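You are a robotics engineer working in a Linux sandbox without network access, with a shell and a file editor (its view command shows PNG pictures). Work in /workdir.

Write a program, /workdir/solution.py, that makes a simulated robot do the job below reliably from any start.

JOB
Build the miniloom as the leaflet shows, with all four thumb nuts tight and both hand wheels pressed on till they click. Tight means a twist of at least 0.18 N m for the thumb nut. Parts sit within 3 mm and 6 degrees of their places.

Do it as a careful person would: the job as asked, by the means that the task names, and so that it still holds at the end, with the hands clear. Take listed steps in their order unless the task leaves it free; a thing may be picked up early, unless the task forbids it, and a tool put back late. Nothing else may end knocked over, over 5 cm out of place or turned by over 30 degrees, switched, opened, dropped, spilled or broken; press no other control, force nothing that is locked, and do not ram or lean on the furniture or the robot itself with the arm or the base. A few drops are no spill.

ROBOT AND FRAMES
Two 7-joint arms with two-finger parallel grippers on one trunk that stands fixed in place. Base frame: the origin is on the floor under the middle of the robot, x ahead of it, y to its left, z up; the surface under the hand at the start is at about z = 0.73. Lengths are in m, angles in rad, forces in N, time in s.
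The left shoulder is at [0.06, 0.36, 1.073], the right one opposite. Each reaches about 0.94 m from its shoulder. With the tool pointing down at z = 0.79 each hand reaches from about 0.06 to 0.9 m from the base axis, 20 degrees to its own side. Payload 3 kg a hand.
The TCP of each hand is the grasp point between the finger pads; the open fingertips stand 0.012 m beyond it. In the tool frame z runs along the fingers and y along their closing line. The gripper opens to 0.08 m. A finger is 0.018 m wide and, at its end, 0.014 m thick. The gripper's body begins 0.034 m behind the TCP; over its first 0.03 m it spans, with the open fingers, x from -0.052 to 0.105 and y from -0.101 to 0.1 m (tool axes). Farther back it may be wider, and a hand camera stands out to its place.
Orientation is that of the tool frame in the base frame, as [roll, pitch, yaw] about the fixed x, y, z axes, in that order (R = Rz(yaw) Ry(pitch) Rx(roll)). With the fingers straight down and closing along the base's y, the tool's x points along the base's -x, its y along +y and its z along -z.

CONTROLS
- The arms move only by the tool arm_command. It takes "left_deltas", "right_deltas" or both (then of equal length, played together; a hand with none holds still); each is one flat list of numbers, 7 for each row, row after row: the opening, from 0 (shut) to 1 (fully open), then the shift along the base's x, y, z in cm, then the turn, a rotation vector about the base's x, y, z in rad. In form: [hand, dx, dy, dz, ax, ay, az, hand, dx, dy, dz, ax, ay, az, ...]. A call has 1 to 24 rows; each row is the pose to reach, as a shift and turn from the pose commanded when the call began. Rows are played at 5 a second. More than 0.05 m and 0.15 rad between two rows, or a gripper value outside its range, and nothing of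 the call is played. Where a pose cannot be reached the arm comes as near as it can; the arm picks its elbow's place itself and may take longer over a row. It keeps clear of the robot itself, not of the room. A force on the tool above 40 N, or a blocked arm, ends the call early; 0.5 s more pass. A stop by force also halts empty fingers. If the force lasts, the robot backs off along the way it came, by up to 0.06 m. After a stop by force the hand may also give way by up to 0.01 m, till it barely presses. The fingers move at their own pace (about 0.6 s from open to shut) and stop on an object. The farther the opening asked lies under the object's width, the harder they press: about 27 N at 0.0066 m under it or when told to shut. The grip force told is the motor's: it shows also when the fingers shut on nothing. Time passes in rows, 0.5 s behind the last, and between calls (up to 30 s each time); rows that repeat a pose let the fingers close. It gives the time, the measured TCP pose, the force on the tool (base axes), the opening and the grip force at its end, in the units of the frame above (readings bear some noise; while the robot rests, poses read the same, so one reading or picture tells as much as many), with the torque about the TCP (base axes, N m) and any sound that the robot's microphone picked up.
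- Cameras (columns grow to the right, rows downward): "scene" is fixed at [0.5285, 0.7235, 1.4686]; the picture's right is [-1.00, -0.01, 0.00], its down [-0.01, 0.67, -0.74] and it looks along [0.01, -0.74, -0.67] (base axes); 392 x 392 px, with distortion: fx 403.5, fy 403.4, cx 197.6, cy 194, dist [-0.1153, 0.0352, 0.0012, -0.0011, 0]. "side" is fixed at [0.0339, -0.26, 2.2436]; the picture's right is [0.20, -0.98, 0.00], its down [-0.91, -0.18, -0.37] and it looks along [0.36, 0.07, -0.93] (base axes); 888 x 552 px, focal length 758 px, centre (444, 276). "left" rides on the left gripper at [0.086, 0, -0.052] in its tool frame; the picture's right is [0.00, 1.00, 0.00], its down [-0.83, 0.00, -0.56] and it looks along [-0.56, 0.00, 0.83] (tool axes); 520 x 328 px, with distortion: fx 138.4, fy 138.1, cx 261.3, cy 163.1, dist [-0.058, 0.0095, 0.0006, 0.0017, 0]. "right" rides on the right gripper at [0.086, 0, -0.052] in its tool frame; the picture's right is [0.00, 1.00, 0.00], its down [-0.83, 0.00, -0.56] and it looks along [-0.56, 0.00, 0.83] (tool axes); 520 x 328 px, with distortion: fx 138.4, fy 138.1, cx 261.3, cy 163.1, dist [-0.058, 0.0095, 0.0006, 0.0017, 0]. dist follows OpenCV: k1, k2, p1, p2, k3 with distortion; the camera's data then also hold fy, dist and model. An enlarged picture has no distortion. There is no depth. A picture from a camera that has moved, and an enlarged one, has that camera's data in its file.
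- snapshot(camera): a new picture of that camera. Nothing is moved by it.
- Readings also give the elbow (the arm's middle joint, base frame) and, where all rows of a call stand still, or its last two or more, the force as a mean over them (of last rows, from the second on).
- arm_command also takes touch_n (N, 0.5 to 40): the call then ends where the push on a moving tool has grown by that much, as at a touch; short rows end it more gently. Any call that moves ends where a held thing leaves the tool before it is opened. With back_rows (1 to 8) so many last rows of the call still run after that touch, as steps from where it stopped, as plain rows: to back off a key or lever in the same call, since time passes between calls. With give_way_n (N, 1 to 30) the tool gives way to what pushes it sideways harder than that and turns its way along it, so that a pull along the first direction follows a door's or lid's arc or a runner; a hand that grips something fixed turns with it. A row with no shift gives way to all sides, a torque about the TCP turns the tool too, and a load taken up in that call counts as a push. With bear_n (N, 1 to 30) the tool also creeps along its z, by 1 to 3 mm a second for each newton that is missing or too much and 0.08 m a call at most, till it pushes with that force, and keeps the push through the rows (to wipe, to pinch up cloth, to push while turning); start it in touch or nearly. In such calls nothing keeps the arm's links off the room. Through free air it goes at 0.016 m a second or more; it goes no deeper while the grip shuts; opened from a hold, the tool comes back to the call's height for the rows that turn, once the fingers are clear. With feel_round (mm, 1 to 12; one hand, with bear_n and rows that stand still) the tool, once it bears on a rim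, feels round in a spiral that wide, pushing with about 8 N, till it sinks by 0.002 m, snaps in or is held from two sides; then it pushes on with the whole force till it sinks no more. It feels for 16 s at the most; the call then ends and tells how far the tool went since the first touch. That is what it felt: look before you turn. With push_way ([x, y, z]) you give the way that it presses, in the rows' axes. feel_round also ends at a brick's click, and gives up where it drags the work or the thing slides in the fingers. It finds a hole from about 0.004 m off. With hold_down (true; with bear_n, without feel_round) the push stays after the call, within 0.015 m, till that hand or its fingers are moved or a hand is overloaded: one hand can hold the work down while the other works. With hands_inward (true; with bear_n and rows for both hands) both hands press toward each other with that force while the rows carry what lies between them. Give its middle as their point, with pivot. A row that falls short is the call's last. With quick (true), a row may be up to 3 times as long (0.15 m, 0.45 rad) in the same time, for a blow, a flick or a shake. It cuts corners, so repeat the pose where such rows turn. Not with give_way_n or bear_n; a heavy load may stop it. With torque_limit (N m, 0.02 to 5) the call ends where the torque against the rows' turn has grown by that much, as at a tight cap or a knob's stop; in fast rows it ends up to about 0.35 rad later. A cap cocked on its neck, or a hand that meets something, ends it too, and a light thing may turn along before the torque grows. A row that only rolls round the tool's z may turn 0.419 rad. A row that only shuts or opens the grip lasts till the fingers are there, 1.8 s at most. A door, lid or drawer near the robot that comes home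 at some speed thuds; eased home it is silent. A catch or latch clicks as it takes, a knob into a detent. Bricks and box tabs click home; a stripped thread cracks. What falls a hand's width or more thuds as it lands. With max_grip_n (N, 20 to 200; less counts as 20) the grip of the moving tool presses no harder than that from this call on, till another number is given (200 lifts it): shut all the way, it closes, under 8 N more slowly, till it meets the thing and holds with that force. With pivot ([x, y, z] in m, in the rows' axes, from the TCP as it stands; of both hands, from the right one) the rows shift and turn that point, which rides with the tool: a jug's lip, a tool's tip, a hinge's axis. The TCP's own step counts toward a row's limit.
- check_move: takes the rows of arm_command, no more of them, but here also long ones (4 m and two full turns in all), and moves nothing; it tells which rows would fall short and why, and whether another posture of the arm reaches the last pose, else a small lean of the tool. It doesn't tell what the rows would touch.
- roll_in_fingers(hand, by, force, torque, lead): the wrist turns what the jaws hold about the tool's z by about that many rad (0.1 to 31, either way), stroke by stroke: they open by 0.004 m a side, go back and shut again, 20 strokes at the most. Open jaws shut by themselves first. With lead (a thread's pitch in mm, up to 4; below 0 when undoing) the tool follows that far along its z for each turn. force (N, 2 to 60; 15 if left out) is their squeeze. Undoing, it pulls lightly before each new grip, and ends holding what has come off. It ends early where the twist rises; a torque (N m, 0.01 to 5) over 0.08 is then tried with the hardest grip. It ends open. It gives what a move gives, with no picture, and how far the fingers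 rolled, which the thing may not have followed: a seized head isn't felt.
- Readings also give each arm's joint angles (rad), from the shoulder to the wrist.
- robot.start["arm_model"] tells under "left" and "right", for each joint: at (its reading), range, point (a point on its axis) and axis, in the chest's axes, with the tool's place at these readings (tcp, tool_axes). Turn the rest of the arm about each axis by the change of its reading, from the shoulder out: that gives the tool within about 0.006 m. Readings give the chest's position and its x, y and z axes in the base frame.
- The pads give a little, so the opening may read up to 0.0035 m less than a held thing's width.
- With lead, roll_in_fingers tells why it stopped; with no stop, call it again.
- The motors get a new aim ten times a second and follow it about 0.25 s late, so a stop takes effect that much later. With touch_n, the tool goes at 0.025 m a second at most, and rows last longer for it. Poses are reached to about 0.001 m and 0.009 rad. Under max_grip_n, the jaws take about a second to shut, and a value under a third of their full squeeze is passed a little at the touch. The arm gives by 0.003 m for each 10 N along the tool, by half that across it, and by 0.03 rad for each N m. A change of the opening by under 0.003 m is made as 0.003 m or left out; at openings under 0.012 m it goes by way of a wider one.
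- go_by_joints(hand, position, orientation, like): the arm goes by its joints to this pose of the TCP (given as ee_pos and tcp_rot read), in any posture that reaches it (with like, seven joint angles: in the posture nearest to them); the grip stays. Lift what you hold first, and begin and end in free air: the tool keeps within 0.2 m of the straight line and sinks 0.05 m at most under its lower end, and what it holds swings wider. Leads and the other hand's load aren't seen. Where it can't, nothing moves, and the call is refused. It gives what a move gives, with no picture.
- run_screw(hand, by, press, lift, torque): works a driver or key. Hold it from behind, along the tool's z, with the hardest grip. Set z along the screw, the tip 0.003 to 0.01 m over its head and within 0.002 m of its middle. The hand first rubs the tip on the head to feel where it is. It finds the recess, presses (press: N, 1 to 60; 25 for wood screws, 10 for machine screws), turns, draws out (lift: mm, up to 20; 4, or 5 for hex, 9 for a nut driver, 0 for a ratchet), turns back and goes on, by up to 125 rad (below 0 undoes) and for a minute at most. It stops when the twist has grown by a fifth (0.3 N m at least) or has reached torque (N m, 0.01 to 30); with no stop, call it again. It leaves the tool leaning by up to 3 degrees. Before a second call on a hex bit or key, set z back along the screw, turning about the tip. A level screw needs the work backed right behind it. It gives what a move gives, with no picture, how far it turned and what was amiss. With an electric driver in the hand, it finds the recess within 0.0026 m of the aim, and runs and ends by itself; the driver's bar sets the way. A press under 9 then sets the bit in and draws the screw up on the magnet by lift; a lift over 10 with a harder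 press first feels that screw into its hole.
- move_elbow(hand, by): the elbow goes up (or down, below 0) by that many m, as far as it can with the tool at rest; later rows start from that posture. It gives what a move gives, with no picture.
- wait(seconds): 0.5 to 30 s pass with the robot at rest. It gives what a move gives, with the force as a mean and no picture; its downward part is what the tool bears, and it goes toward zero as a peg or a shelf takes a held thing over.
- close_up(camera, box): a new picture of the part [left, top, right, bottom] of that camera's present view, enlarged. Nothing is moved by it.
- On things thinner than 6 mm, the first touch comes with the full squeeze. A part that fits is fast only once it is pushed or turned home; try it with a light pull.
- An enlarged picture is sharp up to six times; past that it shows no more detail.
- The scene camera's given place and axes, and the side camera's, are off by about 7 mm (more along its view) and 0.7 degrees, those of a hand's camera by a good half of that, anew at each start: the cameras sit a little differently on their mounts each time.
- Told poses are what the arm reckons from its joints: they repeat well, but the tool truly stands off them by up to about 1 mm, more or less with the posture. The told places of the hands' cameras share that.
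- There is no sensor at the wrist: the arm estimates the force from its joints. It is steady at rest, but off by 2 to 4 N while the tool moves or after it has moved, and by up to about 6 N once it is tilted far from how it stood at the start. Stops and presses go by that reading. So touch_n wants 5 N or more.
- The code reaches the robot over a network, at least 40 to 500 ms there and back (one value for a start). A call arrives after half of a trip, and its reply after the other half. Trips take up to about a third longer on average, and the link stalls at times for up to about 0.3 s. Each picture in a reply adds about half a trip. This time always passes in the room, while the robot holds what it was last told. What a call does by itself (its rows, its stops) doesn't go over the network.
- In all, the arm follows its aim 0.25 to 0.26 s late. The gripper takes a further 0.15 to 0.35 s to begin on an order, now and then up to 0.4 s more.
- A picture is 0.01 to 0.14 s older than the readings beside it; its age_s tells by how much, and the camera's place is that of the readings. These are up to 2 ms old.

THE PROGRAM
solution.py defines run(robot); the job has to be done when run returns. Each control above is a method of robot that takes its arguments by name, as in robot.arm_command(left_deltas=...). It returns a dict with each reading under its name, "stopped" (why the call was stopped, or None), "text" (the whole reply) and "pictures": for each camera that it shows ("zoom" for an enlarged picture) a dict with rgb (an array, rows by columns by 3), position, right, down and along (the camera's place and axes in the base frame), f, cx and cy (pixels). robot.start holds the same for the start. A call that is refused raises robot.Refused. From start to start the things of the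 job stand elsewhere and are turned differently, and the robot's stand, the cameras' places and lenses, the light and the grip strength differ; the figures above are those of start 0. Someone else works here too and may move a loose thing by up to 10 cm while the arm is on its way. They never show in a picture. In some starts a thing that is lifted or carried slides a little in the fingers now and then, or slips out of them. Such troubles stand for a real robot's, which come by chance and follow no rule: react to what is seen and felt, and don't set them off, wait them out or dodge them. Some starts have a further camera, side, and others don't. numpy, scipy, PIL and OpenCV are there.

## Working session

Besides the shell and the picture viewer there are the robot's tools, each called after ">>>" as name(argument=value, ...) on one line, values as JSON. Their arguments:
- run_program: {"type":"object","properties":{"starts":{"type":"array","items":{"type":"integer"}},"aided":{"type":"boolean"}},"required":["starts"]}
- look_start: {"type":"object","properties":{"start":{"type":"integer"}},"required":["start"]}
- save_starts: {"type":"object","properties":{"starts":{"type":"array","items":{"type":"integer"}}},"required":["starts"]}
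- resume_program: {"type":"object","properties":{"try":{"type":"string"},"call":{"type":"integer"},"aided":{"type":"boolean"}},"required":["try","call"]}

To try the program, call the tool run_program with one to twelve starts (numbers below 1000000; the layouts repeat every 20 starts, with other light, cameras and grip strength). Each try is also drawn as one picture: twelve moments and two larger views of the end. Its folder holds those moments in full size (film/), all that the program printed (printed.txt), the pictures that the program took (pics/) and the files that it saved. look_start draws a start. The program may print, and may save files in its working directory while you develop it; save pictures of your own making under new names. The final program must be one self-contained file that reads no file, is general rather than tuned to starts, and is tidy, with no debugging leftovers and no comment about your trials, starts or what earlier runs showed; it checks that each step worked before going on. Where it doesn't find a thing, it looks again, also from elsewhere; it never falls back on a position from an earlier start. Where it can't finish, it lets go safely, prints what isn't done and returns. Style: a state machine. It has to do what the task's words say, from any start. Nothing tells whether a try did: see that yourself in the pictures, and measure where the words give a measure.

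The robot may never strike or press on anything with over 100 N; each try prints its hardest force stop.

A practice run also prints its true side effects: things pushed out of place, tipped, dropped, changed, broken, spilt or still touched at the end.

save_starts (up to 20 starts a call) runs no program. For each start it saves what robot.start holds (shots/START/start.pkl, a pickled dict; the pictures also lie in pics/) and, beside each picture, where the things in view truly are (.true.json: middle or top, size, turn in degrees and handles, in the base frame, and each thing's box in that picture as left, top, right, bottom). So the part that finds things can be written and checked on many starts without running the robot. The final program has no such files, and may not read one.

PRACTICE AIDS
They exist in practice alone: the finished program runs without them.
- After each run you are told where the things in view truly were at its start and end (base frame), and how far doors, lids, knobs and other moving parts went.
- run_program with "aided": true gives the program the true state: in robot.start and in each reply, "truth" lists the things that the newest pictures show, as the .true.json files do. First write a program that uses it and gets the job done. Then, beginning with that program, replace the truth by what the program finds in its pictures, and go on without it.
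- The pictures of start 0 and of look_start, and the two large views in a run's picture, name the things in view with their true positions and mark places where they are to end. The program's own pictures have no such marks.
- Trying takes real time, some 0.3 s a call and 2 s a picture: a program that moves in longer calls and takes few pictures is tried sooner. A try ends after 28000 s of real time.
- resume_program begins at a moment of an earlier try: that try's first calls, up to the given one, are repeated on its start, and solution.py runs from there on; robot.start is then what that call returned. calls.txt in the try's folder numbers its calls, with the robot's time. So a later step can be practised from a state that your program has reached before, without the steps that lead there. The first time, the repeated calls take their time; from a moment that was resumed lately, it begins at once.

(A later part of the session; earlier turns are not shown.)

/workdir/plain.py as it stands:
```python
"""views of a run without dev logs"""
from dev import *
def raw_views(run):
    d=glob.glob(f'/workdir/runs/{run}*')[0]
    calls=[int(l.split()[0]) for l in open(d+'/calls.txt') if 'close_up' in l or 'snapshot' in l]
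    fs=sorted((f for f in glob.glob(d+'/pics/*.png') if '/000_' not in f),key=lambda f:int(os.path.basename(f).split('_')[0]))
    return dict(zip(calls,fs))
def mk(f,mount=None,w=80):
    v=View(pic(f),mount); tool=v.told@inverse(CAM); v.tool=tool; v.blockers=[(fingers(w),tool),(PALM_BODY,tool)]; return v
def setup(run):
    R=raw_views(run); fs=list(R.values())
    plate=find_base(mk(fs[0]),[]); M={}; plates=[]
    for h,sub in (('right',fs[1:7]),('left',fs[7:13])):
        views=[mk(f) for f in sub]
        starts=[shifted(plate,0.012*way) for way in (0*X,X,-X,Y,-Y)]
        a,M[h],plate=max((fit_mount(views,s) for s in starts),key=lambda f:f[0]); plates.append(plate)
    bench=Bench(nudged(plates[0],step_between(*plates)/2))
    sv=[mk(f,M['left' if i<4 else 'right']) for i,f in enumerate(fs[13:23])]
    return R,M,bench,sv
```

>>> run_program(starts=[532,533,534,535,536,537,538,539,540,541,542,543])

```text
start 532: the program ran to its end; ended at 1586 s after 810 calls; force stops 0; side effects: none; picture: runs/061_start532/film.png
truly, at the start (base frame, m): side frame middle [0.58, 0.095, 0.79], turned -90.0 degrees; keeper strip middle [0.559, 0.06, 0.735], turned 91.0 degrees; cross rail middle [0.613, 0.17, 0.736], turned -2.0 degrees; loom beam middle [0.602, 0.26, 0.743], turned -86.0 degrees; heddle block middle [0.378, -0.124, 0.76], turned -59.0 degrees; side frame middle [0.58, -0.265, 0.79], turned -90.0 degrees; keeper strip middle [0.477, -0.323, 0.735], turned -86.0 degrees; cross rail middle [0.601, -0.376, 0.736], turned -3.0 degrees; loom beam middle [0.572, -0.431, 0.743], turned -92.0 degrees; heddle block middle [0.446, -0.627, 0.76], turned -92.0 degrees; stretcher middle [0.58, 0.318, 0.747], turned 0.0 degrees; small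 heddle middle [0.58, -0.488, 0.773], turned 0.0 degrees; thumb nut middle [0.389, 0.341, 0.736], turned 172.0 degrees; thumb nut middle [0.407, 0.214, 0.736], turned -112.0 degrees; hand wheel middle [0.4, 0.29, 0.761], turned 90.0 degrees; thumb nut middle [0.594, -0.571, 0.736], turned 2.0 degrees
truly, at the end (base frame, m): side frame middle [0.557, -0.172, 0.794], turned -89.0 degrees; keeper strip middle [0.554, 0.008, 0.821], turned 91.0 degrees; cross rail middle [0.448, -0.083, 0.832], turned -89.0 degrees; loom beam middle [0.491, -0.089, 0.795], turned 1.0 degrees; heddle block middle [0.555, 0.008, 0.847], turned -89.0 degrees; side frame middle [0.554, 0.008, 0.794], turned -89.0 degrees; keeper strip middle [0.557, -0.172, 0.821], turned -89.0 degrees; cross rail middle [0.664, -0.08, 0.832], turned 91.0 degrees; loom beam middle [0.62, -0.087, 0.795], turned 1.0 degrees; heddle block middle [0.557, -0.172, 0.847], turned 91.0 degrees; stretcher middle [0.556, -0.082, 0.775], turned -89.0 degrees; small heddle middle [0.556, -0.083, 0.841], turned 91.0 degrees; thumb nut middle [0.662, 0.009, 0.844], turned 155.0 degrees; thumb nut middle [0.446, 0.006, 0.844], turned -133.0 degrees; hand wheel middle [0.622, -0.19, 0.795], turned -180.0 degrees; thumb nut middle [0.449, -0.174, 0.844], turned -2.0 degrees
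The miniloom is built.

start 533: the program ran to its end; ended at 1610 s after 796 calls; force stops 0; side effects: none; picture: runs/061_start533/film.png
truly, at the start (base frame, m): side frame middle [0.58, 0.145, 0.79], turned -90.0 degrees; keeper strip middle [0.562, 0.204, 0.735], turned -87.0 degrees; cross rail middle [0.577, 0.251, 0.736], turned 0.0 degrees; loom beam middle [0.643, 0.304, 0.743], turned -95.0 degrees; heddle block middle [0.473, 0.108, 0.76], turned 80.0 degrees; side frame middle [0.58, -0.215, 0.79], turned -90.0 degrees; keeper strip middle [0.609, -0.269, 0.735], turned -94.0 degrees; cross rail middle [0.597, -0.322, 0.736], turned 2.0 degrees; loom beam middle [0.565, -0.384, 0.743], turned -91.0 degrees; heddle block middle [0.383, -0.122, 0.76], turned -178.0 degrees; stretcher middle [0.568, 0.424, 0.745], turned -164.0 degrees; small heddle middle [0.58, -0.438, 0.773], turned 0.0 degrees; thumb nut middle [0.419, 0.249, 0.736], turned 15.0 degrees; thumb nut middle [0.377, 0.068, 0.736], turned -65.0 degrees; hand wheel middle [0.4, 0.34, 0.761], turned 90.0 degrees; thumb nut middle [0.398, -0.357, 0.736], turned -17.0 degrees
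truly, at the end (base frame, m): side frame middle [0.557, 0.056, 0.794], turned -90.0 degrees; keeper strip middle [0.557, 0.056, 0.821], turned -90.0 degrees; cross rail middle [0.449, -0.034, 0.832], turned -90.0 degrees; loom beam middle [0.492, -0.04, 0.795], turned 0.0 degrees; heddle block middle [0.557, 0.056, 0.847], turned 90.0 degrees; side frame middle [0.557, -0.124, 0.794], turned -90.0 degrees; keeper strip middle [0.557, -0.124, 0.821], turned 90.0 degrees; cross rail middle [0.665, -0.034, 0.832], turned -90.0 degrees; loom beam middle [0.622, -0.039, 0.795], turned 0.0 degrees; heddle block middle [0.557, -0.125, 0.847], turned -90.0 degrees; stretcher middle [0.557, -0.034, 0.775], turned 90.0 degrees; small heddle middle [0.557, -0.034, 0.841], turned 90.0 degrees; thumb nut middle [0.449, 0.057, 0.844], turned 31.0 degrees; thumb nut middle [0.665, 0.056, 0.844], turned 162.0 degrees; hand wheel middle [0.621, -0.142, 0.795], turned 0.0 degrees; thumb nut middle [0.449, -0.123, 0.844], turned -49.0 degrees
align: stopped in row 12 (left hand): the held thing left the tool; the commanded pose is now the measured one
The miniloom is built.

start 534: the program ran to its end; ended at 1813 s after 828 calls; force stops 0; side effects: none; picture: runs/061_start534/film.png
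truly, at the start (base frame, m): side frame middle [0.58, 0.095, 0.79], turned -90.0 degrees; keeper strip middle [0.64, 0.147, 0.735], turned 97.0 degrees; cross rail middle [0.564, 0.207, 0.736], turned 1.0 degrees; loom beam middle [0.546, 0.271, 0.743], turned -100.0 degrees; heddle block middle [0.424, 0.209, 0.76], turned 121.0 degrees; side frame middle [0.58, -0.265, 0.79], turned -90.0 degrees; keeper strip middle [0.566, -0.553, 0.735], turned 97.0 degrees; cross rail middle [0.7, -0.36, 0.736], turned 12.0 degrees; loom beam middle [0.576, -0.437, 0.743], turned -90.0 degrees; heddle block middle [0.429, -0.411, 0.76], turned 163.0 degrees; stretcher middle [0.495, 0.337, 0.745], turned 4.0 degrees; small heddle middle [0.58, -0.488, 0.773], turned 0.0 degrees; thumb nut middle [0.374, -0.037, 0.736], turned -151.0 degrees; thumb nut middle [0.361, 0.33, 0.736], turned 111.0 degrees; hand wheel middle [0.4, 0.29, 0.761], turned 90.0 degrees; thumb nut middle [0.417, -0.323, 0.736], turned 57.0 degrees
truly, at the end (base frame, m): side frame middle [0.555, 0.013, 0.794], turned -89.0 degrees; keeper strip middle [0.555, 0.013, 0.821], turned -89.0 degrees; cross rail middle [0.666, -0.075, 0.832], turned -89.0 degrees; loom beam middle [0.493, -0.084, 0.795], turned 2.0 degrees; heddle block middle [0.555, 0.013, 0.847], turned 91.0 degrees; side frame middle [0.56, -0.167, 0.794], turned -89.0 degrees; keeper strip middle [0.56, -0.167, 0.821], turned -89.0 degrees; cross rail middle [0.45, -0.08, 0.832], turned 92.0 degrees; loom beam middle [0.623, -0.081, 0.795], turned 1.0 degrees; heddle block middle [0.56, -0.166, 0.847], turned 91.0 degrees; stretcher middle [0.558, -0.077, 0.775], turned -89.0 degrees; small heddle middle [0.557, -0.076, 0.841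], turned 91.0 degrees; thumb nut middle [0.663, 0.016, 0.844], turned -58.0 degrees; thumb nut middle [0.668, -0.164, 0.844], turned 22.0 degrees; hand wheel middle [0.496, -0.188, 0.795], turned 2.0 degrees; thumb nut middle [0.447, 0.01, 0.844], turned -151.0 degrees
The miniloom is built.

start 535: the program ran to its end; ended at 1855 s after 946 calls; force stops 0; side effects: none; picture: runs/061_start535/film.png
truly, at the start (base frame, m): side frame middle [0.48, 0.195, 0.79], turned -90.0 degrees; keeper strip middle [0.5, 0.25, 0.735], turned -90.0 degrees; cross rail middle [0.441, 0.293, 0.736], turned -2.0 degrees; loom beam middle [0.452, 0.369, 0.743], turned -83.0 degrees; heddle block middle [0.307, 0.269, 0.76], turned 169.0 degrees; side frame middle [0.48, -0.165, 0.79], turned -90.0 degrees; keeper strip middle [0.496, -0.211, 0.735], turned -89.0 degrees; cross rail middle [0.506, -0.469, 0.736], turned -165.0 degrees; loom beam middle [0.476, -0.332, 0.743], turned -89.0 degrees; heddle block middle [0.481, -0.27, 0.76], turned -109.0 degrees; stretcher middle [0.496, 0.461, 0.745], turned -177.0 degrees; small heddle middle [0.48, -0.388, 0.773], turned 0.0 degrees; thumb nut middle [0.348, 0.452, 0.736], turned -116.0 degrees; thumb nut middle [0.283, 0.119, 0.736], turned -90.0 degrees; hand wheel middle [0.3, 0.39, 0.761], turned 90.0 degrees; thumb nut middle [0.343, -0.431, 0.736], turned -90.0 degrees
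truly, at the end (base frame, m): side frame middle [0.457, 0.104, 0.794], turned -90.0 degrees; keeper strip middle [0.458, 0.104, 0.821], turned -90.0 degrees; cross rail middle [0.35, 0.014, 0.832], turned -90.0 degrees; loom beam middle [0.392, 0.009, 0.795], turned 0.0 degrees; heddle block middle [0.457, -0.076, 0.847], turned 90.0 degrees; side frame middle [0.456, -0.076, 0.794], turned -90.0 degrees; keeper strip middle [0.457, -0.076, 0.821], turned -90.0 degrees; cross rail middle [0.565, 0.013, 0.832], turned -90.0 degrees; loom beam middle [0.522, 0.008, 0.795], turned -1.0 degrees; heddle block middle [0.457, 0.105, 0.847], turned 90.0 degrees; stretcher middle [0.457, 0.014, 0.775], turned 90.0 degrees; small heddle middle [0.457, 0.014, 0.841], turned 90.0 degrees; thumb nut middle [0.348, -0.076, 0.844], turned 80.0 degrees; thumb nut middle [0.565, 0.104, 0.844], turned -174.0 degrees; hand wheel middle [0.392, -0.095, 0.795], turned 0.0 degrees; thumb nut middle [0.564, -0.077, 0.844], turned -151.0 degrees
retry: the rail does not go in
The miniloom is built.

start 536: the program ran to its end; ended at 1439 s after 789 calls; force stops 0; side effects: none; picture: runs/061_start536/film.png
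truly, at the start (base frame, m): side frame middle [0.63, 0.095, 0.79], turned -90.0 degrees; keeper strip middle [0.634, 0.147, 0.735], turned -89.0 degrees; cross rail middle [0.618, 0.191, 0.736], turned 2.0 degrees; loom beam middle [0.659, 0.269, 0.743], turned -92.0 degrees; heddle block middle [0.524, 0.252, 0.76], turned -19.0 degrees; side frame middle [0.63, -0.265, 0.79], turned -90.0 degrees; keeper strip middle [0.657, -0.311, 0.735], turned -91.0 degrees; cross rail middle [0.542, -0.579, 0.736], turned 10.0 degrees; loom beam middle [0.732, -0.395, 0.743], turned -77.0 degrees; heddle block middle [0.414, -0.191, 0.76], turned -142.0 degrees; stretcher middle [0.63, 0.318, 0.747], turned 0.0 degrees; small heddle middle [0.63, -0.488, 0.773], turned 0.0 degrees; thumb nut middle [0.434, 0.23, 0.736], turned 140.0 degrees; thumb nut middle [0.43, -0.04, 0.736], turned -142.0 degrees; hand wheel middle [0.45, 0.29, 0.761], turned 90.0 degrees; thumb nut middle [0.522, -0.389, 0.736], turned -128.0 degrees
truly, at the end (base frame, m): side frame middle [0.606, 0.009, 0.794], turned -90.0 degrees; keeper strip middle [0.606, 0.008, 0.821], turned 90.0 degrees; cross rail middle [0.499, -0.081, 0.832], turned -90.0 degrees; loom beam middle [0.541, -0.087, 0.795], turned 0.0 degrees; heddle block middle [0.607, 0.009, 0.847], turned 90.0 degrees; side frame middle [0.605, -0.171, 0.794], turned -90.0 degrees; keeper strip middle [0.606, -0.172, 0.821], turned 90.0 degrees; cross rail middle [0.714, -0.083, 0.832], turned 89.0 degrees; loom beam middle [0.67, -0.087, 0.795], turned 0.0 degrees; heddle block middle [0.606, -0.172, 0.847], turned -90.0 degrees; stretcher middle [0.606, -0.082, 0.775], turned -90.0 degrees; small heddle middle [0.606, -0.081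, 0.841], turned 89.0 degrees; thumb nut middle [0.498, 0.009, 0.844], turned 155.0 degrees; thumb nut middle [0.714, 0.008, 0.844], turned -3.0 degrees; hand wheel middle [0.67, -0.19, 0.795], turned 180.0 degrees; thumb nut middle [0.713, -0.172, 0.844], turned -123.0 degrees
grasp: the rail is not in the fingers
The miniloom is built.

start 537: the program ran to its end; ended at 1502 s after 821 calls; force stops 0; side effects: none; picture: runs/061_start537/film.png
truly, at the start (base frame, m): side frame middle [0.58, 0.145, 0.79], turned -90.0 degrees; keeper strip middle [0.548, 0.18, 0.735], turned -90.0 degrees; cross rail middle [0.382, 0.01, 0.736], turned 97.0 degrees; loom beam middle [0.685, 0.281, 0.743], turned -88.0 degrees; heddle block middle [0.576, 0.231, 0.76], turned -48.0 degrees; side frame middle [0.58, -0.215, 0.79], turned -90.0 degrees; keeper strip middle [0.521, -0.537, 0.735], turned -86.0 degrees; cross rail middle [0.616, -0.27, 0.736], turned 5.0 degrees; loom beam middle [0.568, -0.394, 0.743], turned -84.0 degrees; heddle block middle [0.475, -0.325, 0.76], turned 119.0 degrees; stretcher middle [0.558, 0.411, 0.745], turned -20.0 degrees; small heddle middle [0.58, -0.438, 0.773], turned 0.0 degrees; thumb nut middle [0.47, 0.311, 0.736], turned -18.0 degrees; thumb nut middle [0.375, 0.181, 0.736], turned -164.0 degrees; hand wheel middle [0.4, 0.34, 0.761], turned 90.0 degrees; thumb nut middle [0.371, -0.133, 0.736], turned 2.0 degrees
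truly, at the end (base frame, m): side frame middle [0.555, 0.057, 0.794], turned -89.0 degrees; keeper strip middle [0.556, 0.057, 0.821], turned -89.0 degrees; cross rail middle [0.664, -0.031, 0.832], turned 90.0 degrees; loom beam middle [0.492, -0.039, 0.795], turned 1.0 degrees; heddle block middle [0.556, 0.057, 0.847], turned 91.0 degrees; side frame middle [0.558, -0.123, 0.794], turned -89.0 degrees; keeper strip middle [0.558, -0.122, 0.821], turned -89.0 degrees; cross rail middle [0.449, -0.034, 0.832], turned 90.0 degrees; loom beam middle [0.621, -0.037, 0.795], turned 1.0 degrees; heddle block middle [0.558, -0.122, 0.847], turned 91.0 degrees; stretcher middle [0.557, -0.033, 0.775], turned -89.0 degrees; small heddle middle [0.557, -0.032, 0.841], turned 91.0 degrees; thumb nut middle [0.447, 0.056, 0.844], turned 38.0 degrees; thumb nut middle [0.45, -0.124, 0.844], turned 166.0 degrees; hand wheel middle [0.622, -0.14, 0.795], turned -179.0 degrees; thumb nut middle [0.663, 0.059, 0.844], turned -40.0 degrees
grasp: the nut is not in the fingers
The miniloom is built.

start 538: the program ran to its end; ended at 2012 s after 938 calls; force stops 0; side effects: none; picture: runs/061_start538/film.png
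truly, at the start (base frame, m): side frame middle [0.68, 0.145, 0.79], turned -90.0 degrees; keeper strip middle [0.707, 0.204, 0.735], turned -92.0 degrees; cross rail middle [0.718, 0.11, 0.736], turned -179.0 degrees; loom beam middle [0.617, 0.261, 0.743], turned -84.0 degrees; heddle block middle [0.47, -0.048, 0.76], turned 155.0 degrees; side frame middle [0.68, -0.215, 0.79], turned -90.0 degrees; keeper strip middle [0.656, -0.276, 0.735], turned -88.0 degrees; cross rail middle [0.68, -0.318, 0.736], turned 0.0 degrees; loom beam middle [0.659, -0.366, 0.743], turned -92.0 degrees; heddle block middle [0.597, -0.58, 0.76], turned 76.0 degrees; stretcher middle [0.699, 0.412, 0.745], turned -5.0 degrees; small heddle middle [0.68, -0.438, 0.773], turned 0.0 degrees; thumb nut middle [0.479, 0.081, 0.736], turned 47.0 degrees; thumb nut middle [0.623, 0.33, 0.736], turned -48.0 degrees; hand wheel middle [0.5, 0.34, 0.761], turned 90.0 degrees; thumb nut middle [0.679, -0.494, 0.736], turned 144.0 degrees
truly, at the end (base frame, m): side frame middle [0.654, -0.119, 0.794], turned -91.0 degrees; keeper strip middle [0.656, 0.061, 0.821], turned -90.0 degrees; cross rail middle [0.763, -0.03, 0.832], turned -91.0 degrees; loom beam middle [0.59, -0.034, 0.795], turned 0.0 degrees; heddle block middle [0.653, -0.119, 0.847], turned -91.0 degrees; side frame middle [0.656, 0.061, 0.794], turned -91.0 degrees; keeper strip middle [0.654, -0.119, 0.821], turned 89.0 degrees; cross rail middle [0.547, -0.028, 0.832], turned 89.0 degrees; loom beam middle [0.72, -0.035, 0.795], turned -1.0 degrees; heddle block middle [0.656, 0.061, 0.847], turned -91.0 degrees; stretcher middle [0.655, -0.029, 0.775], turned -91.0 degrees; small heddle middle [0.655, -0.027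, 0.841], turned 89.0 degrees; thumb nut middle [0.764, 0.06, 0.844], turned 121.0 degrees; thumb nut middle [0.546, -0.118, 0.844], turned -176.0 degrees; hand wheel middle [0.718, -0.138, 0.795], turned -1.0 degrees; thumb nut middle [0.762, -0.12, 0.844], turned 157.0 degrees
sight: stopped in row 10 (right hand): the held thing left the tool; the commanded pose is now the measured one
lay_down: the keeper had to be laid down
sight: stopped in row 4 (right hand): the held thing left the tool; the commanded pose is now the measured one
sight: stopped in row 20 (right hand): the held thing left the tool; the commanded pose is now the measured one
sight: stopped in row 14 (right hand): the held thing left the tool; the commanded pose is now the measured one
The miniloom is built.

start 539: the program ran to its end; ended at 1558 s after 816 calls; force stops 0; side effects: none; picture: runs/061_start539/film.png
truly, at the start (base frame, m): side frame middle [0.63, 0.145, 0.79], turned -90.0 degrees; keeper strip middle [0.637, 0.221, 0.735], turned -89.0 degrees; cross rail middle [0.586, 0.268, 0.736], turned 0.0 degrees; loom beam middle [0.66, 0.316, 0.743], turned -93.0 degrees; heddle block middle [0.504, 0.108, 0.76], turned 101.0 degrees; side frame middle [0.63, -0.215, 0.79], turned -90.0 degrees; keeper strip middle [0.583, -0.263, 0.735], turned -90.0 degrees; cross rail middle [0.65, -0.32, 0.736], turned 0.0 degrees; loom beam middle [0.619, -0.377, 0.743], turned -83.0 degrees; heddle block middle [0.406, -0.223, 0.76], turned -127.0 degrees; stretcher middle [0.602, 0.409, 0.745], turned 18.0 degrees; small heddle middle [0.63, -0.438, 0.773], turned 0.0 degrees; thumb nut middle [0.512, 0.324, 0.736], turned 34.0 degrees; thumb nut middle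 [0.401, 0.137, 0.736], turned -15.0 degrees; hand wheel middle [0.45, 0.34, 0.761], turned 90.0 degrees; thumb nut middle [0.476, -0.548, 0.736], turned -50.0 degrees
truly, at the end (base frame, m): side frame middle [0.609, 0.056, 0.794], turned -90.0 degrees; keeper strip middle [0.609, 0.056, 0.821], turned -90.0 degrees; cross rail middle [0.501, -0.034, 0.832], turned -90.0 degrees; loom beam middle [0.543, -0.039, 0.795], turned 0.0 degrees; heddle block middle [0.609, 0.056, 0.847], turned 90.0 degrees; side frame middle [0.608, -0.124, 0.794], turned -90.0 degrees; keeper strip middle [0.608, -0.124, 0.821], turned -90.0 degrees; cross rail middle [0.716, -0.035, 0.832], turned 89.0 degrees; loom beam middle [0.673, -0.04, 0.795], turned 0.0 degrees; heddle block middle [0.608, -0.124, 0.847], turned -90.0 degrees; stretcher middle [0.609, -0.034, 0.775], turned 90.0 degrees; small heddle middle [0.609, -0.034, 0.841], turned 90.0 degrees; thumb nut middle [0.717, 0.055, 0.844], turned -76.0 degrees; thumb nut middle [0.501, 0.056, 0.844], turned -139.0 degrees; hand wheel middle [0.543, -0.143, 0.795], turned 180.0 degrees; thumb nut middle [0.5, -0.124, 0.844], turned -63.0 degrees
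sight: stopped in row 4 (left hand): the held thing left the tool; the commanded pose is now the measured one
The miniloom is built.

start 540: the program ran to its end; ended at 1646 s after 761 calls; force stops 0; side effects: none; picture: runs/061_start540/film.png
truly, at the start (base frame, m): side frame middle [0.68, 0.045, 0.79], turned -90.0 degrees; keeper strip middle [0.691, 0.093, 0.735], turned -87.0 degrees; cross rail middle [0.703, 0.141, 0.736], turned 1.0 degrees; loom beam middle [0.703, 0.22, 0.743], turned -97.0 degrees; heddle block middle [0.602, 0.313, 0.76], turned -46.0 degrees; side frame middle [0.68, -0.315, 0.79], turned -90.0 degrees; keeper strip middle [0.657, -0.39, 0.735], turned 79.0 degrees; cross rail middle [0.753, -0.667, 0.736], turned 151.0 degrees; loom beam middle [0.679, -0.474, 0.743], turned -101.0 degrees; heddle block middle [0.505, -0.468, 0.76], turned 53.0 degrees; stretcher middle [0.68, 0.268, 0.747], turned 0.0 degrees; small heddle middle [0.68, -0.538, 0.773], turned 0.0 degrees; thumb nut middle [0.473, -0.066, 0.736], turned -161.0 degrees; thumb nut middle [0.481, -0.122, 0.736], turned -179.0 degrees; hand wheel middle [0.5, 0.24, 0.761], turned 90.0 degrees; thumb nut middle [0.498, -0.61, 0.736], turned -148.0 degrees
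truly, at the end (base frame, m): side frame middle [0.655, -0.038, 0.794], turned -90.0 degrees; keeper strip middle [0.656, -0.038, 0.821], turned 90.0 degrees; cross rail middle [0.763, -0.128, 0.832], turned 90.0 degrees; loom beam middle [0.59, -0.133, 0.795], turned 0.0 degrees; heddle block middle [0.656, -0.038, 0.847], turned 90.0 degrees; side frame middle [0.655, -0.217, 0.794], turned -90.0 degrees; keeper strip middle [0.655, -0.218, 0.821], turned 90.0 degrees; cross rail middle [0.548, -0.128, 0.832], turned -90.0 degrees; loom beam middle [0.72, -0.133, 0.795], turned 0.0 degrees; heddle block middle [0.656, -0.218, 0.847], turned 90.0 degrees; stretcher middle [0.655, -0.128, 0.775], turned -90.0 degrees; small heddle middle [0.655, -0.127, 0.841], turned 90.0 degrees; thumb nut middle [0.763, -0.217, 0.844], turned -75.0 degrees; thumb nut middle [0.763, -0.038, 0.844], turned -73.0 degrees; hand wheel middle [0.72, -0.236, 0.795], turned 180.0 degrees; thumb nut middle [0.547, -0.038, 0.844], turned -173.0 degrees
The miniloom is built.

start 541: the program ran to its end; ended at 1607 s after 878 calls; force stops 0; side effects: none; picture: runs/061_start541/film.png
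truly, at the start (base frame, m): side frame middle [0.63, 0.145, 0.79], turned -90.0 degrees; keeper strip middle [0.674, 0.423, 0.735], turned 103.0 degrees; cross rail middle [0.727, 0.193, 0.736], turned -2.0 degrees; loom beam middle [0.68, 0.305, 0.743], turned -90.0 degrees; heddle block middle [0.604, 0.108, 0.76], turned -84.0 degrees; side frame middle [0.63, -0.215, 0.79], turned -90.0 degrees; keeper strip middle [0.61, -0.271, 0.735], turned -88.0 degrees; cross rail middle [0.687, -0.542, 0.736], turned -29.0 degrees; loom beam middle [0.658, -0.36, 0.743], turned -75.0 degrees; heddle block middle [0.437, -0.498, 0.76], turned 160.0 degrees; stretcher middle [0.63, 0.368, 0.747], turned 0.0 degrees; small heddle middle [0.63, -0.438, 0.773], turned 0.0 degrees; thumb nut middle [0.501, 0.328, 0.736], turned 81.0 degrees; thumb nut middle [0.511, 0.407, 0.736], turned 59.0 degrees; hand wheel middle [0.45, 0.34, 0.761], turned 90.0 degrees; thumb nut middle [0.497, -0.578, 0.736], turned -83.0 degrees
truly, at the end (base frame, m): side frame middle [0.606, 0.059, 0.794], turned 90.0 degrees; keeper strip middle [0.606, 0.059, 0.821], turned -90.0 degrees; cross rail middle [0.499, -0.032, 0.832], turned 90.0 degrees; loom beam middle [0.541, -0.037, 0.795], turned 0.0 degrees; heddle block middle [0.607, 0.059, 0.847], turned -90.0 degrees; side frame middle [0.607, -0.122, 0.794], turned -90.0 degrees; keeper strip middle [0.607, -0.121, 0.821], turned -90.0 degrees; cross rail middle [0.714, -0.031, 0.832], turned -90.0 degrees; loom beam middle [0.671, -0.037, 0.795], turned 0.0 degrees; heddle block middle [0.608, -0.122, 0.847], turned -90.0 degrees; stretcher middle [0.606, -0.032, 0.775], turned -90.0 degrees; small heddle middle [0.607, -0.032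, 0.841], turned 90.0 degrees; thumb nut middle [0.498, 0.058, 0.844], turned 9.0 degrees; thumb nut middle [0.714, 0.059, 0.844], turned 121.0 degrees; hand wheel middle [0.542, -0.141, 0.795], turned 180.0 degrees; thumb nut middle [0.499, -0.122, 0.844], turned -110.0 degrees
The miniloom is built.

start 542: the program ran to its end; ended at 2009 s after 1045 calls; force stops 0; side effects: none; picture: runs/061_start542/film.png
truly, at the start (base frame, m): side frame middle [0.53, 0.045, 0.79], turned -90.0 degrees; keeper strip middle [0.508, 0.103, 0.735], turned -83.0 degrees; cross rail middle [0.592, 0.158, 0.736], turned -1.0 degrees; loom beam middle [0.5, 0.217, 0.743], turned -88.0 degrees; heddle block middle [0.388, 0.3, 0.76], turned -155.0 degrees; side frame middle [0.53, -0.315, 0.79], turned -90.0 degrees; keeper strip middle [0.442, -0.361, 0.735], turned -89.0 degrees; cross rail middle [0.485, -0.419, 0.736], turned 174.0 degrees; loom beam middle [0.524, -0.48, 0.743], turned -90.0 degrees; heddle block middle [0.343, -0.152, 0.76], turned 164.0 degrees; stretcher middle [0.53, 0.268, 0.747], turned 0.0 degrees; small heddle middle [0.53, -0.538, 0.773], turned 0.0 degrees; thumb nut middle [0.319, 0.113, 0.736], turned -13.0 degrees; thumb nut middle [0.332, -0.038, 0.736], turned -44.0 degrees; hand wheel middle [0.35, 0.24, 0.761], turned 90.0 degrees; thumb nut middle [0.689, -0.433, 0.736], turned -17.0 degrees
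truly, at the end (base frame, m): side frame middle [0.506, -0.036, 0.794], turned -90.0 degrees; keeper strip middle [0.506, -0.036, 0.821], turned 90.0 degrees; cross rail middle [0.614, -0.126, 0.832], turned -90.0 degrees; loom beam middle [0.441, -0.131, 0.795], turned 0.0 degrees; heddle block middle [0.506, -0.216, 0.847], turned -90.0 degrees; side frame middle [0.506, -0.216, 0.794], turned -90.0 degrees; keeper strip middle [0.506, -0.215, 0.821], turned -90.0 degrees; cross rail middle [0.398, -0.125, 0.832], turned -90.0 degrees; loom beam middle [0.571, -0.131, 0.795], turned 0.0 degrees; heddle block middle [0.506, -0.035, 0.847], turned -90.0 degrees; stretcher middle [0.506, -0.126, 0.775], turned -90.0 degrees; small heddle middle [0.506, -0.125, 0.841], turned 90.0 degrees; thumb nut middle [0.398, -0.035, 0.844], turned -14.0 degrees; thumb nut middle [0.614, -0.036, 0.844], turned 132.0 degrees; hand wheel middle [0.57, -0.234, 0.795], turned 180.0 degrees; thumb nut middle [0.614, -0.216, 0.844], turned 121.0 degrees
lift: stopped in row 5 (right hand): the held thing left the tool; the commanded pose is now the measured one
grasp: the hand touched something over the keeper
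press: the wheel does not click
grasp: the wheel is not in the fingers
hand_over: the other hand could not take the wheel
hand_over: the other hand could not take the wheel
hand_over: the other hand could not take the wheel
hand_over: the other hand could not take the wheel
hand_over: the other hand could not take the wheel
The miniloom is built.

start 543: the program ran to its end; ended at 1769 s after 943 calls; force stops 2, the hardest at 40 N; side effects: none; picture: runs/061_start543/film.png
truly, at the start (base frame, m): side frame middle [0.43, 0.245, 0.79], turned -90.0 degrees; keeper strip middle [0.423, 0.294, 0.735], turned -88.0 degrees; cross rail middle [0.42, 0.349, 0.736], turned 2.0 degrees; loom beam middle [0.523, 0.418, 0.743], turned -87.0 degrees; heddle block middle [0.229, 0.077, 0.76], turned -54.0 degrees; side frame middle [0.43, -0.115, 0.79], turned -90.0 degrees; keeper strip middle [0.389, -0.167, 0.735], turned -91.0 degrees; cross rail middle [0.383, -0.217, 0.736], turned -7.0 degrees; loom beam middle [0.524, -0.287, 0.743], turned -90.0 degrees; heddle block middle [0.245, -0.237, 0.76], turned -139.0 degrees; stretcher middle [0.43, 0.468, 0.747], turned 0.0 degrees; small heddle middle [0.43, -0.338, 0.773], turned 0.0 degrees; thumb nut middle [0.226, 0.2, 0.736], turned 171.0 degrees; thumb nut middle [0.26, 0.314, 0.736], turned 122.0 degrees; hand wheel middle [0.25, 0.44, 0.761], turned 90.0 degrees; thumb nut middle [0.326, -0.284, 0.736], turned 105.0 degrees
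truly, at the end (base frame, m): side frame middle [0.4, 0.161, 0.794], turned -88.0 degrees; keeper strip middle [0.4, 0.161, 0.821], turned 92.0 degrees; cross rail middle [0.511, 0.075, 0.832], turned 92.0 degrees; loom beam middle [0.339, 0.062, 0.795], turned 2.0 degrees; heddle block middle [0.407, -0.018, 0.847], turned -88.0 degrees; side frame middle [0.407, -0.018, 0.794], turned -88.0 degrees; keeper strip middle [0.407, -0.018, 0.821], turned 92.0 degrees; cross rail middle [0.296, 0.067, 0.832], turned 92.0 degrees; loom beam middle [0.469, 0.068, 0.795], turned 2.0 degrees; heddle block middle [0.4, 0.161, 0.847], turned -88.0 degrees; stretcher middle [0.403, 0.071, 0.775], turned -88.0 degrees; small heddle middle [0.403, 0.071, 0.841], turned 92.0 degrees; thumb nut middle [0.515, -0.014, 0.844], turned -105.0 degrees; thumb nut middle [0.299, -0.022, 0.844], turned 53.0 degrees; hand wheel middle [0.343, -0.041, 0.795], turned 2.0 degrees; thumb nut middle [0.508, 0.165, 0.844], turned 31.0 degrees
grasp: the rail is not in the fingers
sight: stopped in row 3 (left hand): the held thing left the tool; the commanded pose is now the measured one
The miniloom is built.
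```

```bash
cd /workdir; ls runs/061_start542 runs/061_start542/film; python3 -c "
import cv2
print(cv2.imread('/workdir/runs/061_start542/film.png').shape)"; cmp solution.py /tmp/solution_061.py && cmp solution.py runs/061_start542/solution.py && echo same
```

```text
runs/061_start542:
calls.txt
film
film.png
pics
printed.txt
solution.py

runs/061_start542/film:
00_0s.png
01_49s.png
02_112s.png
03_184s.png
04_289s.png
05_447s.png
06_682s.png
07_844s.png
08_1041s.png
09_1281s.png
10_1674s.png
11_2009s.png
(1000, 1280, 3)
same
```

View /workdir/runs/061_start542/film.png

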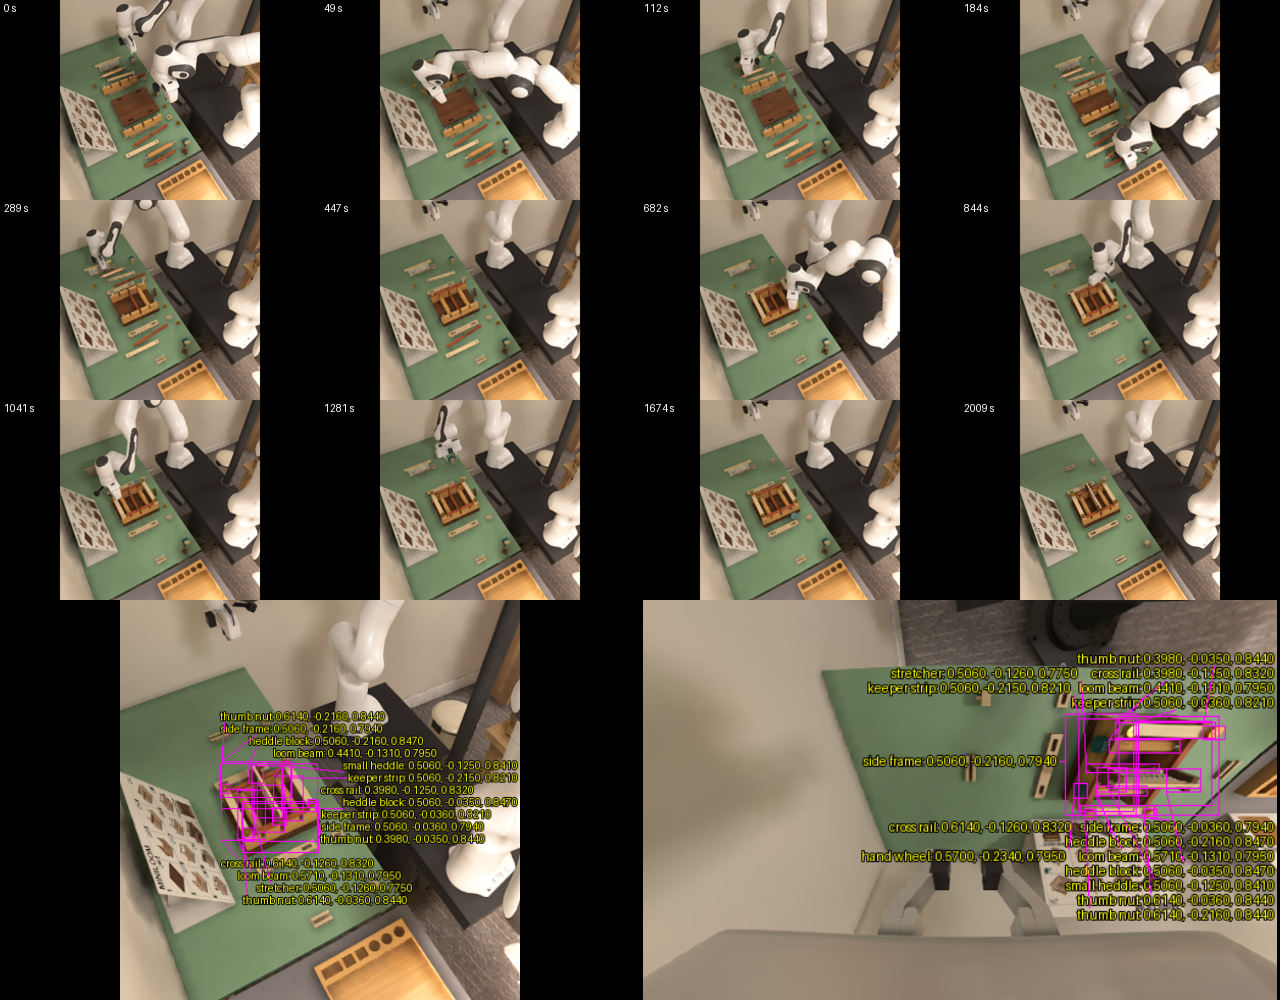

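```bash
cd /workdir && cat > /tmp/fin.py <<'E'
from plain import *
ims=[]
for s in range(532,544):
    R=raw_views(f'061_start{s}'); fs=list(R.values())[-4:]
    row=[]
    for f in (fs[0],fs[1],fs[3]):
        im=cv2.imread(f); im=cv2.resize(im,(660,415)); cv2.putText(im,str(s),(5,25),0,.9,(0,255,255),2); row.append(im)
    ims.append(np.hstack(row))
for k in range(3): cv2.imwrite(f'pics/fin{k}.jpg',np.vstack(ims[4*k:4*k+4]))
E
python3 /tmp/fin.py
```

```text
(no output)
```

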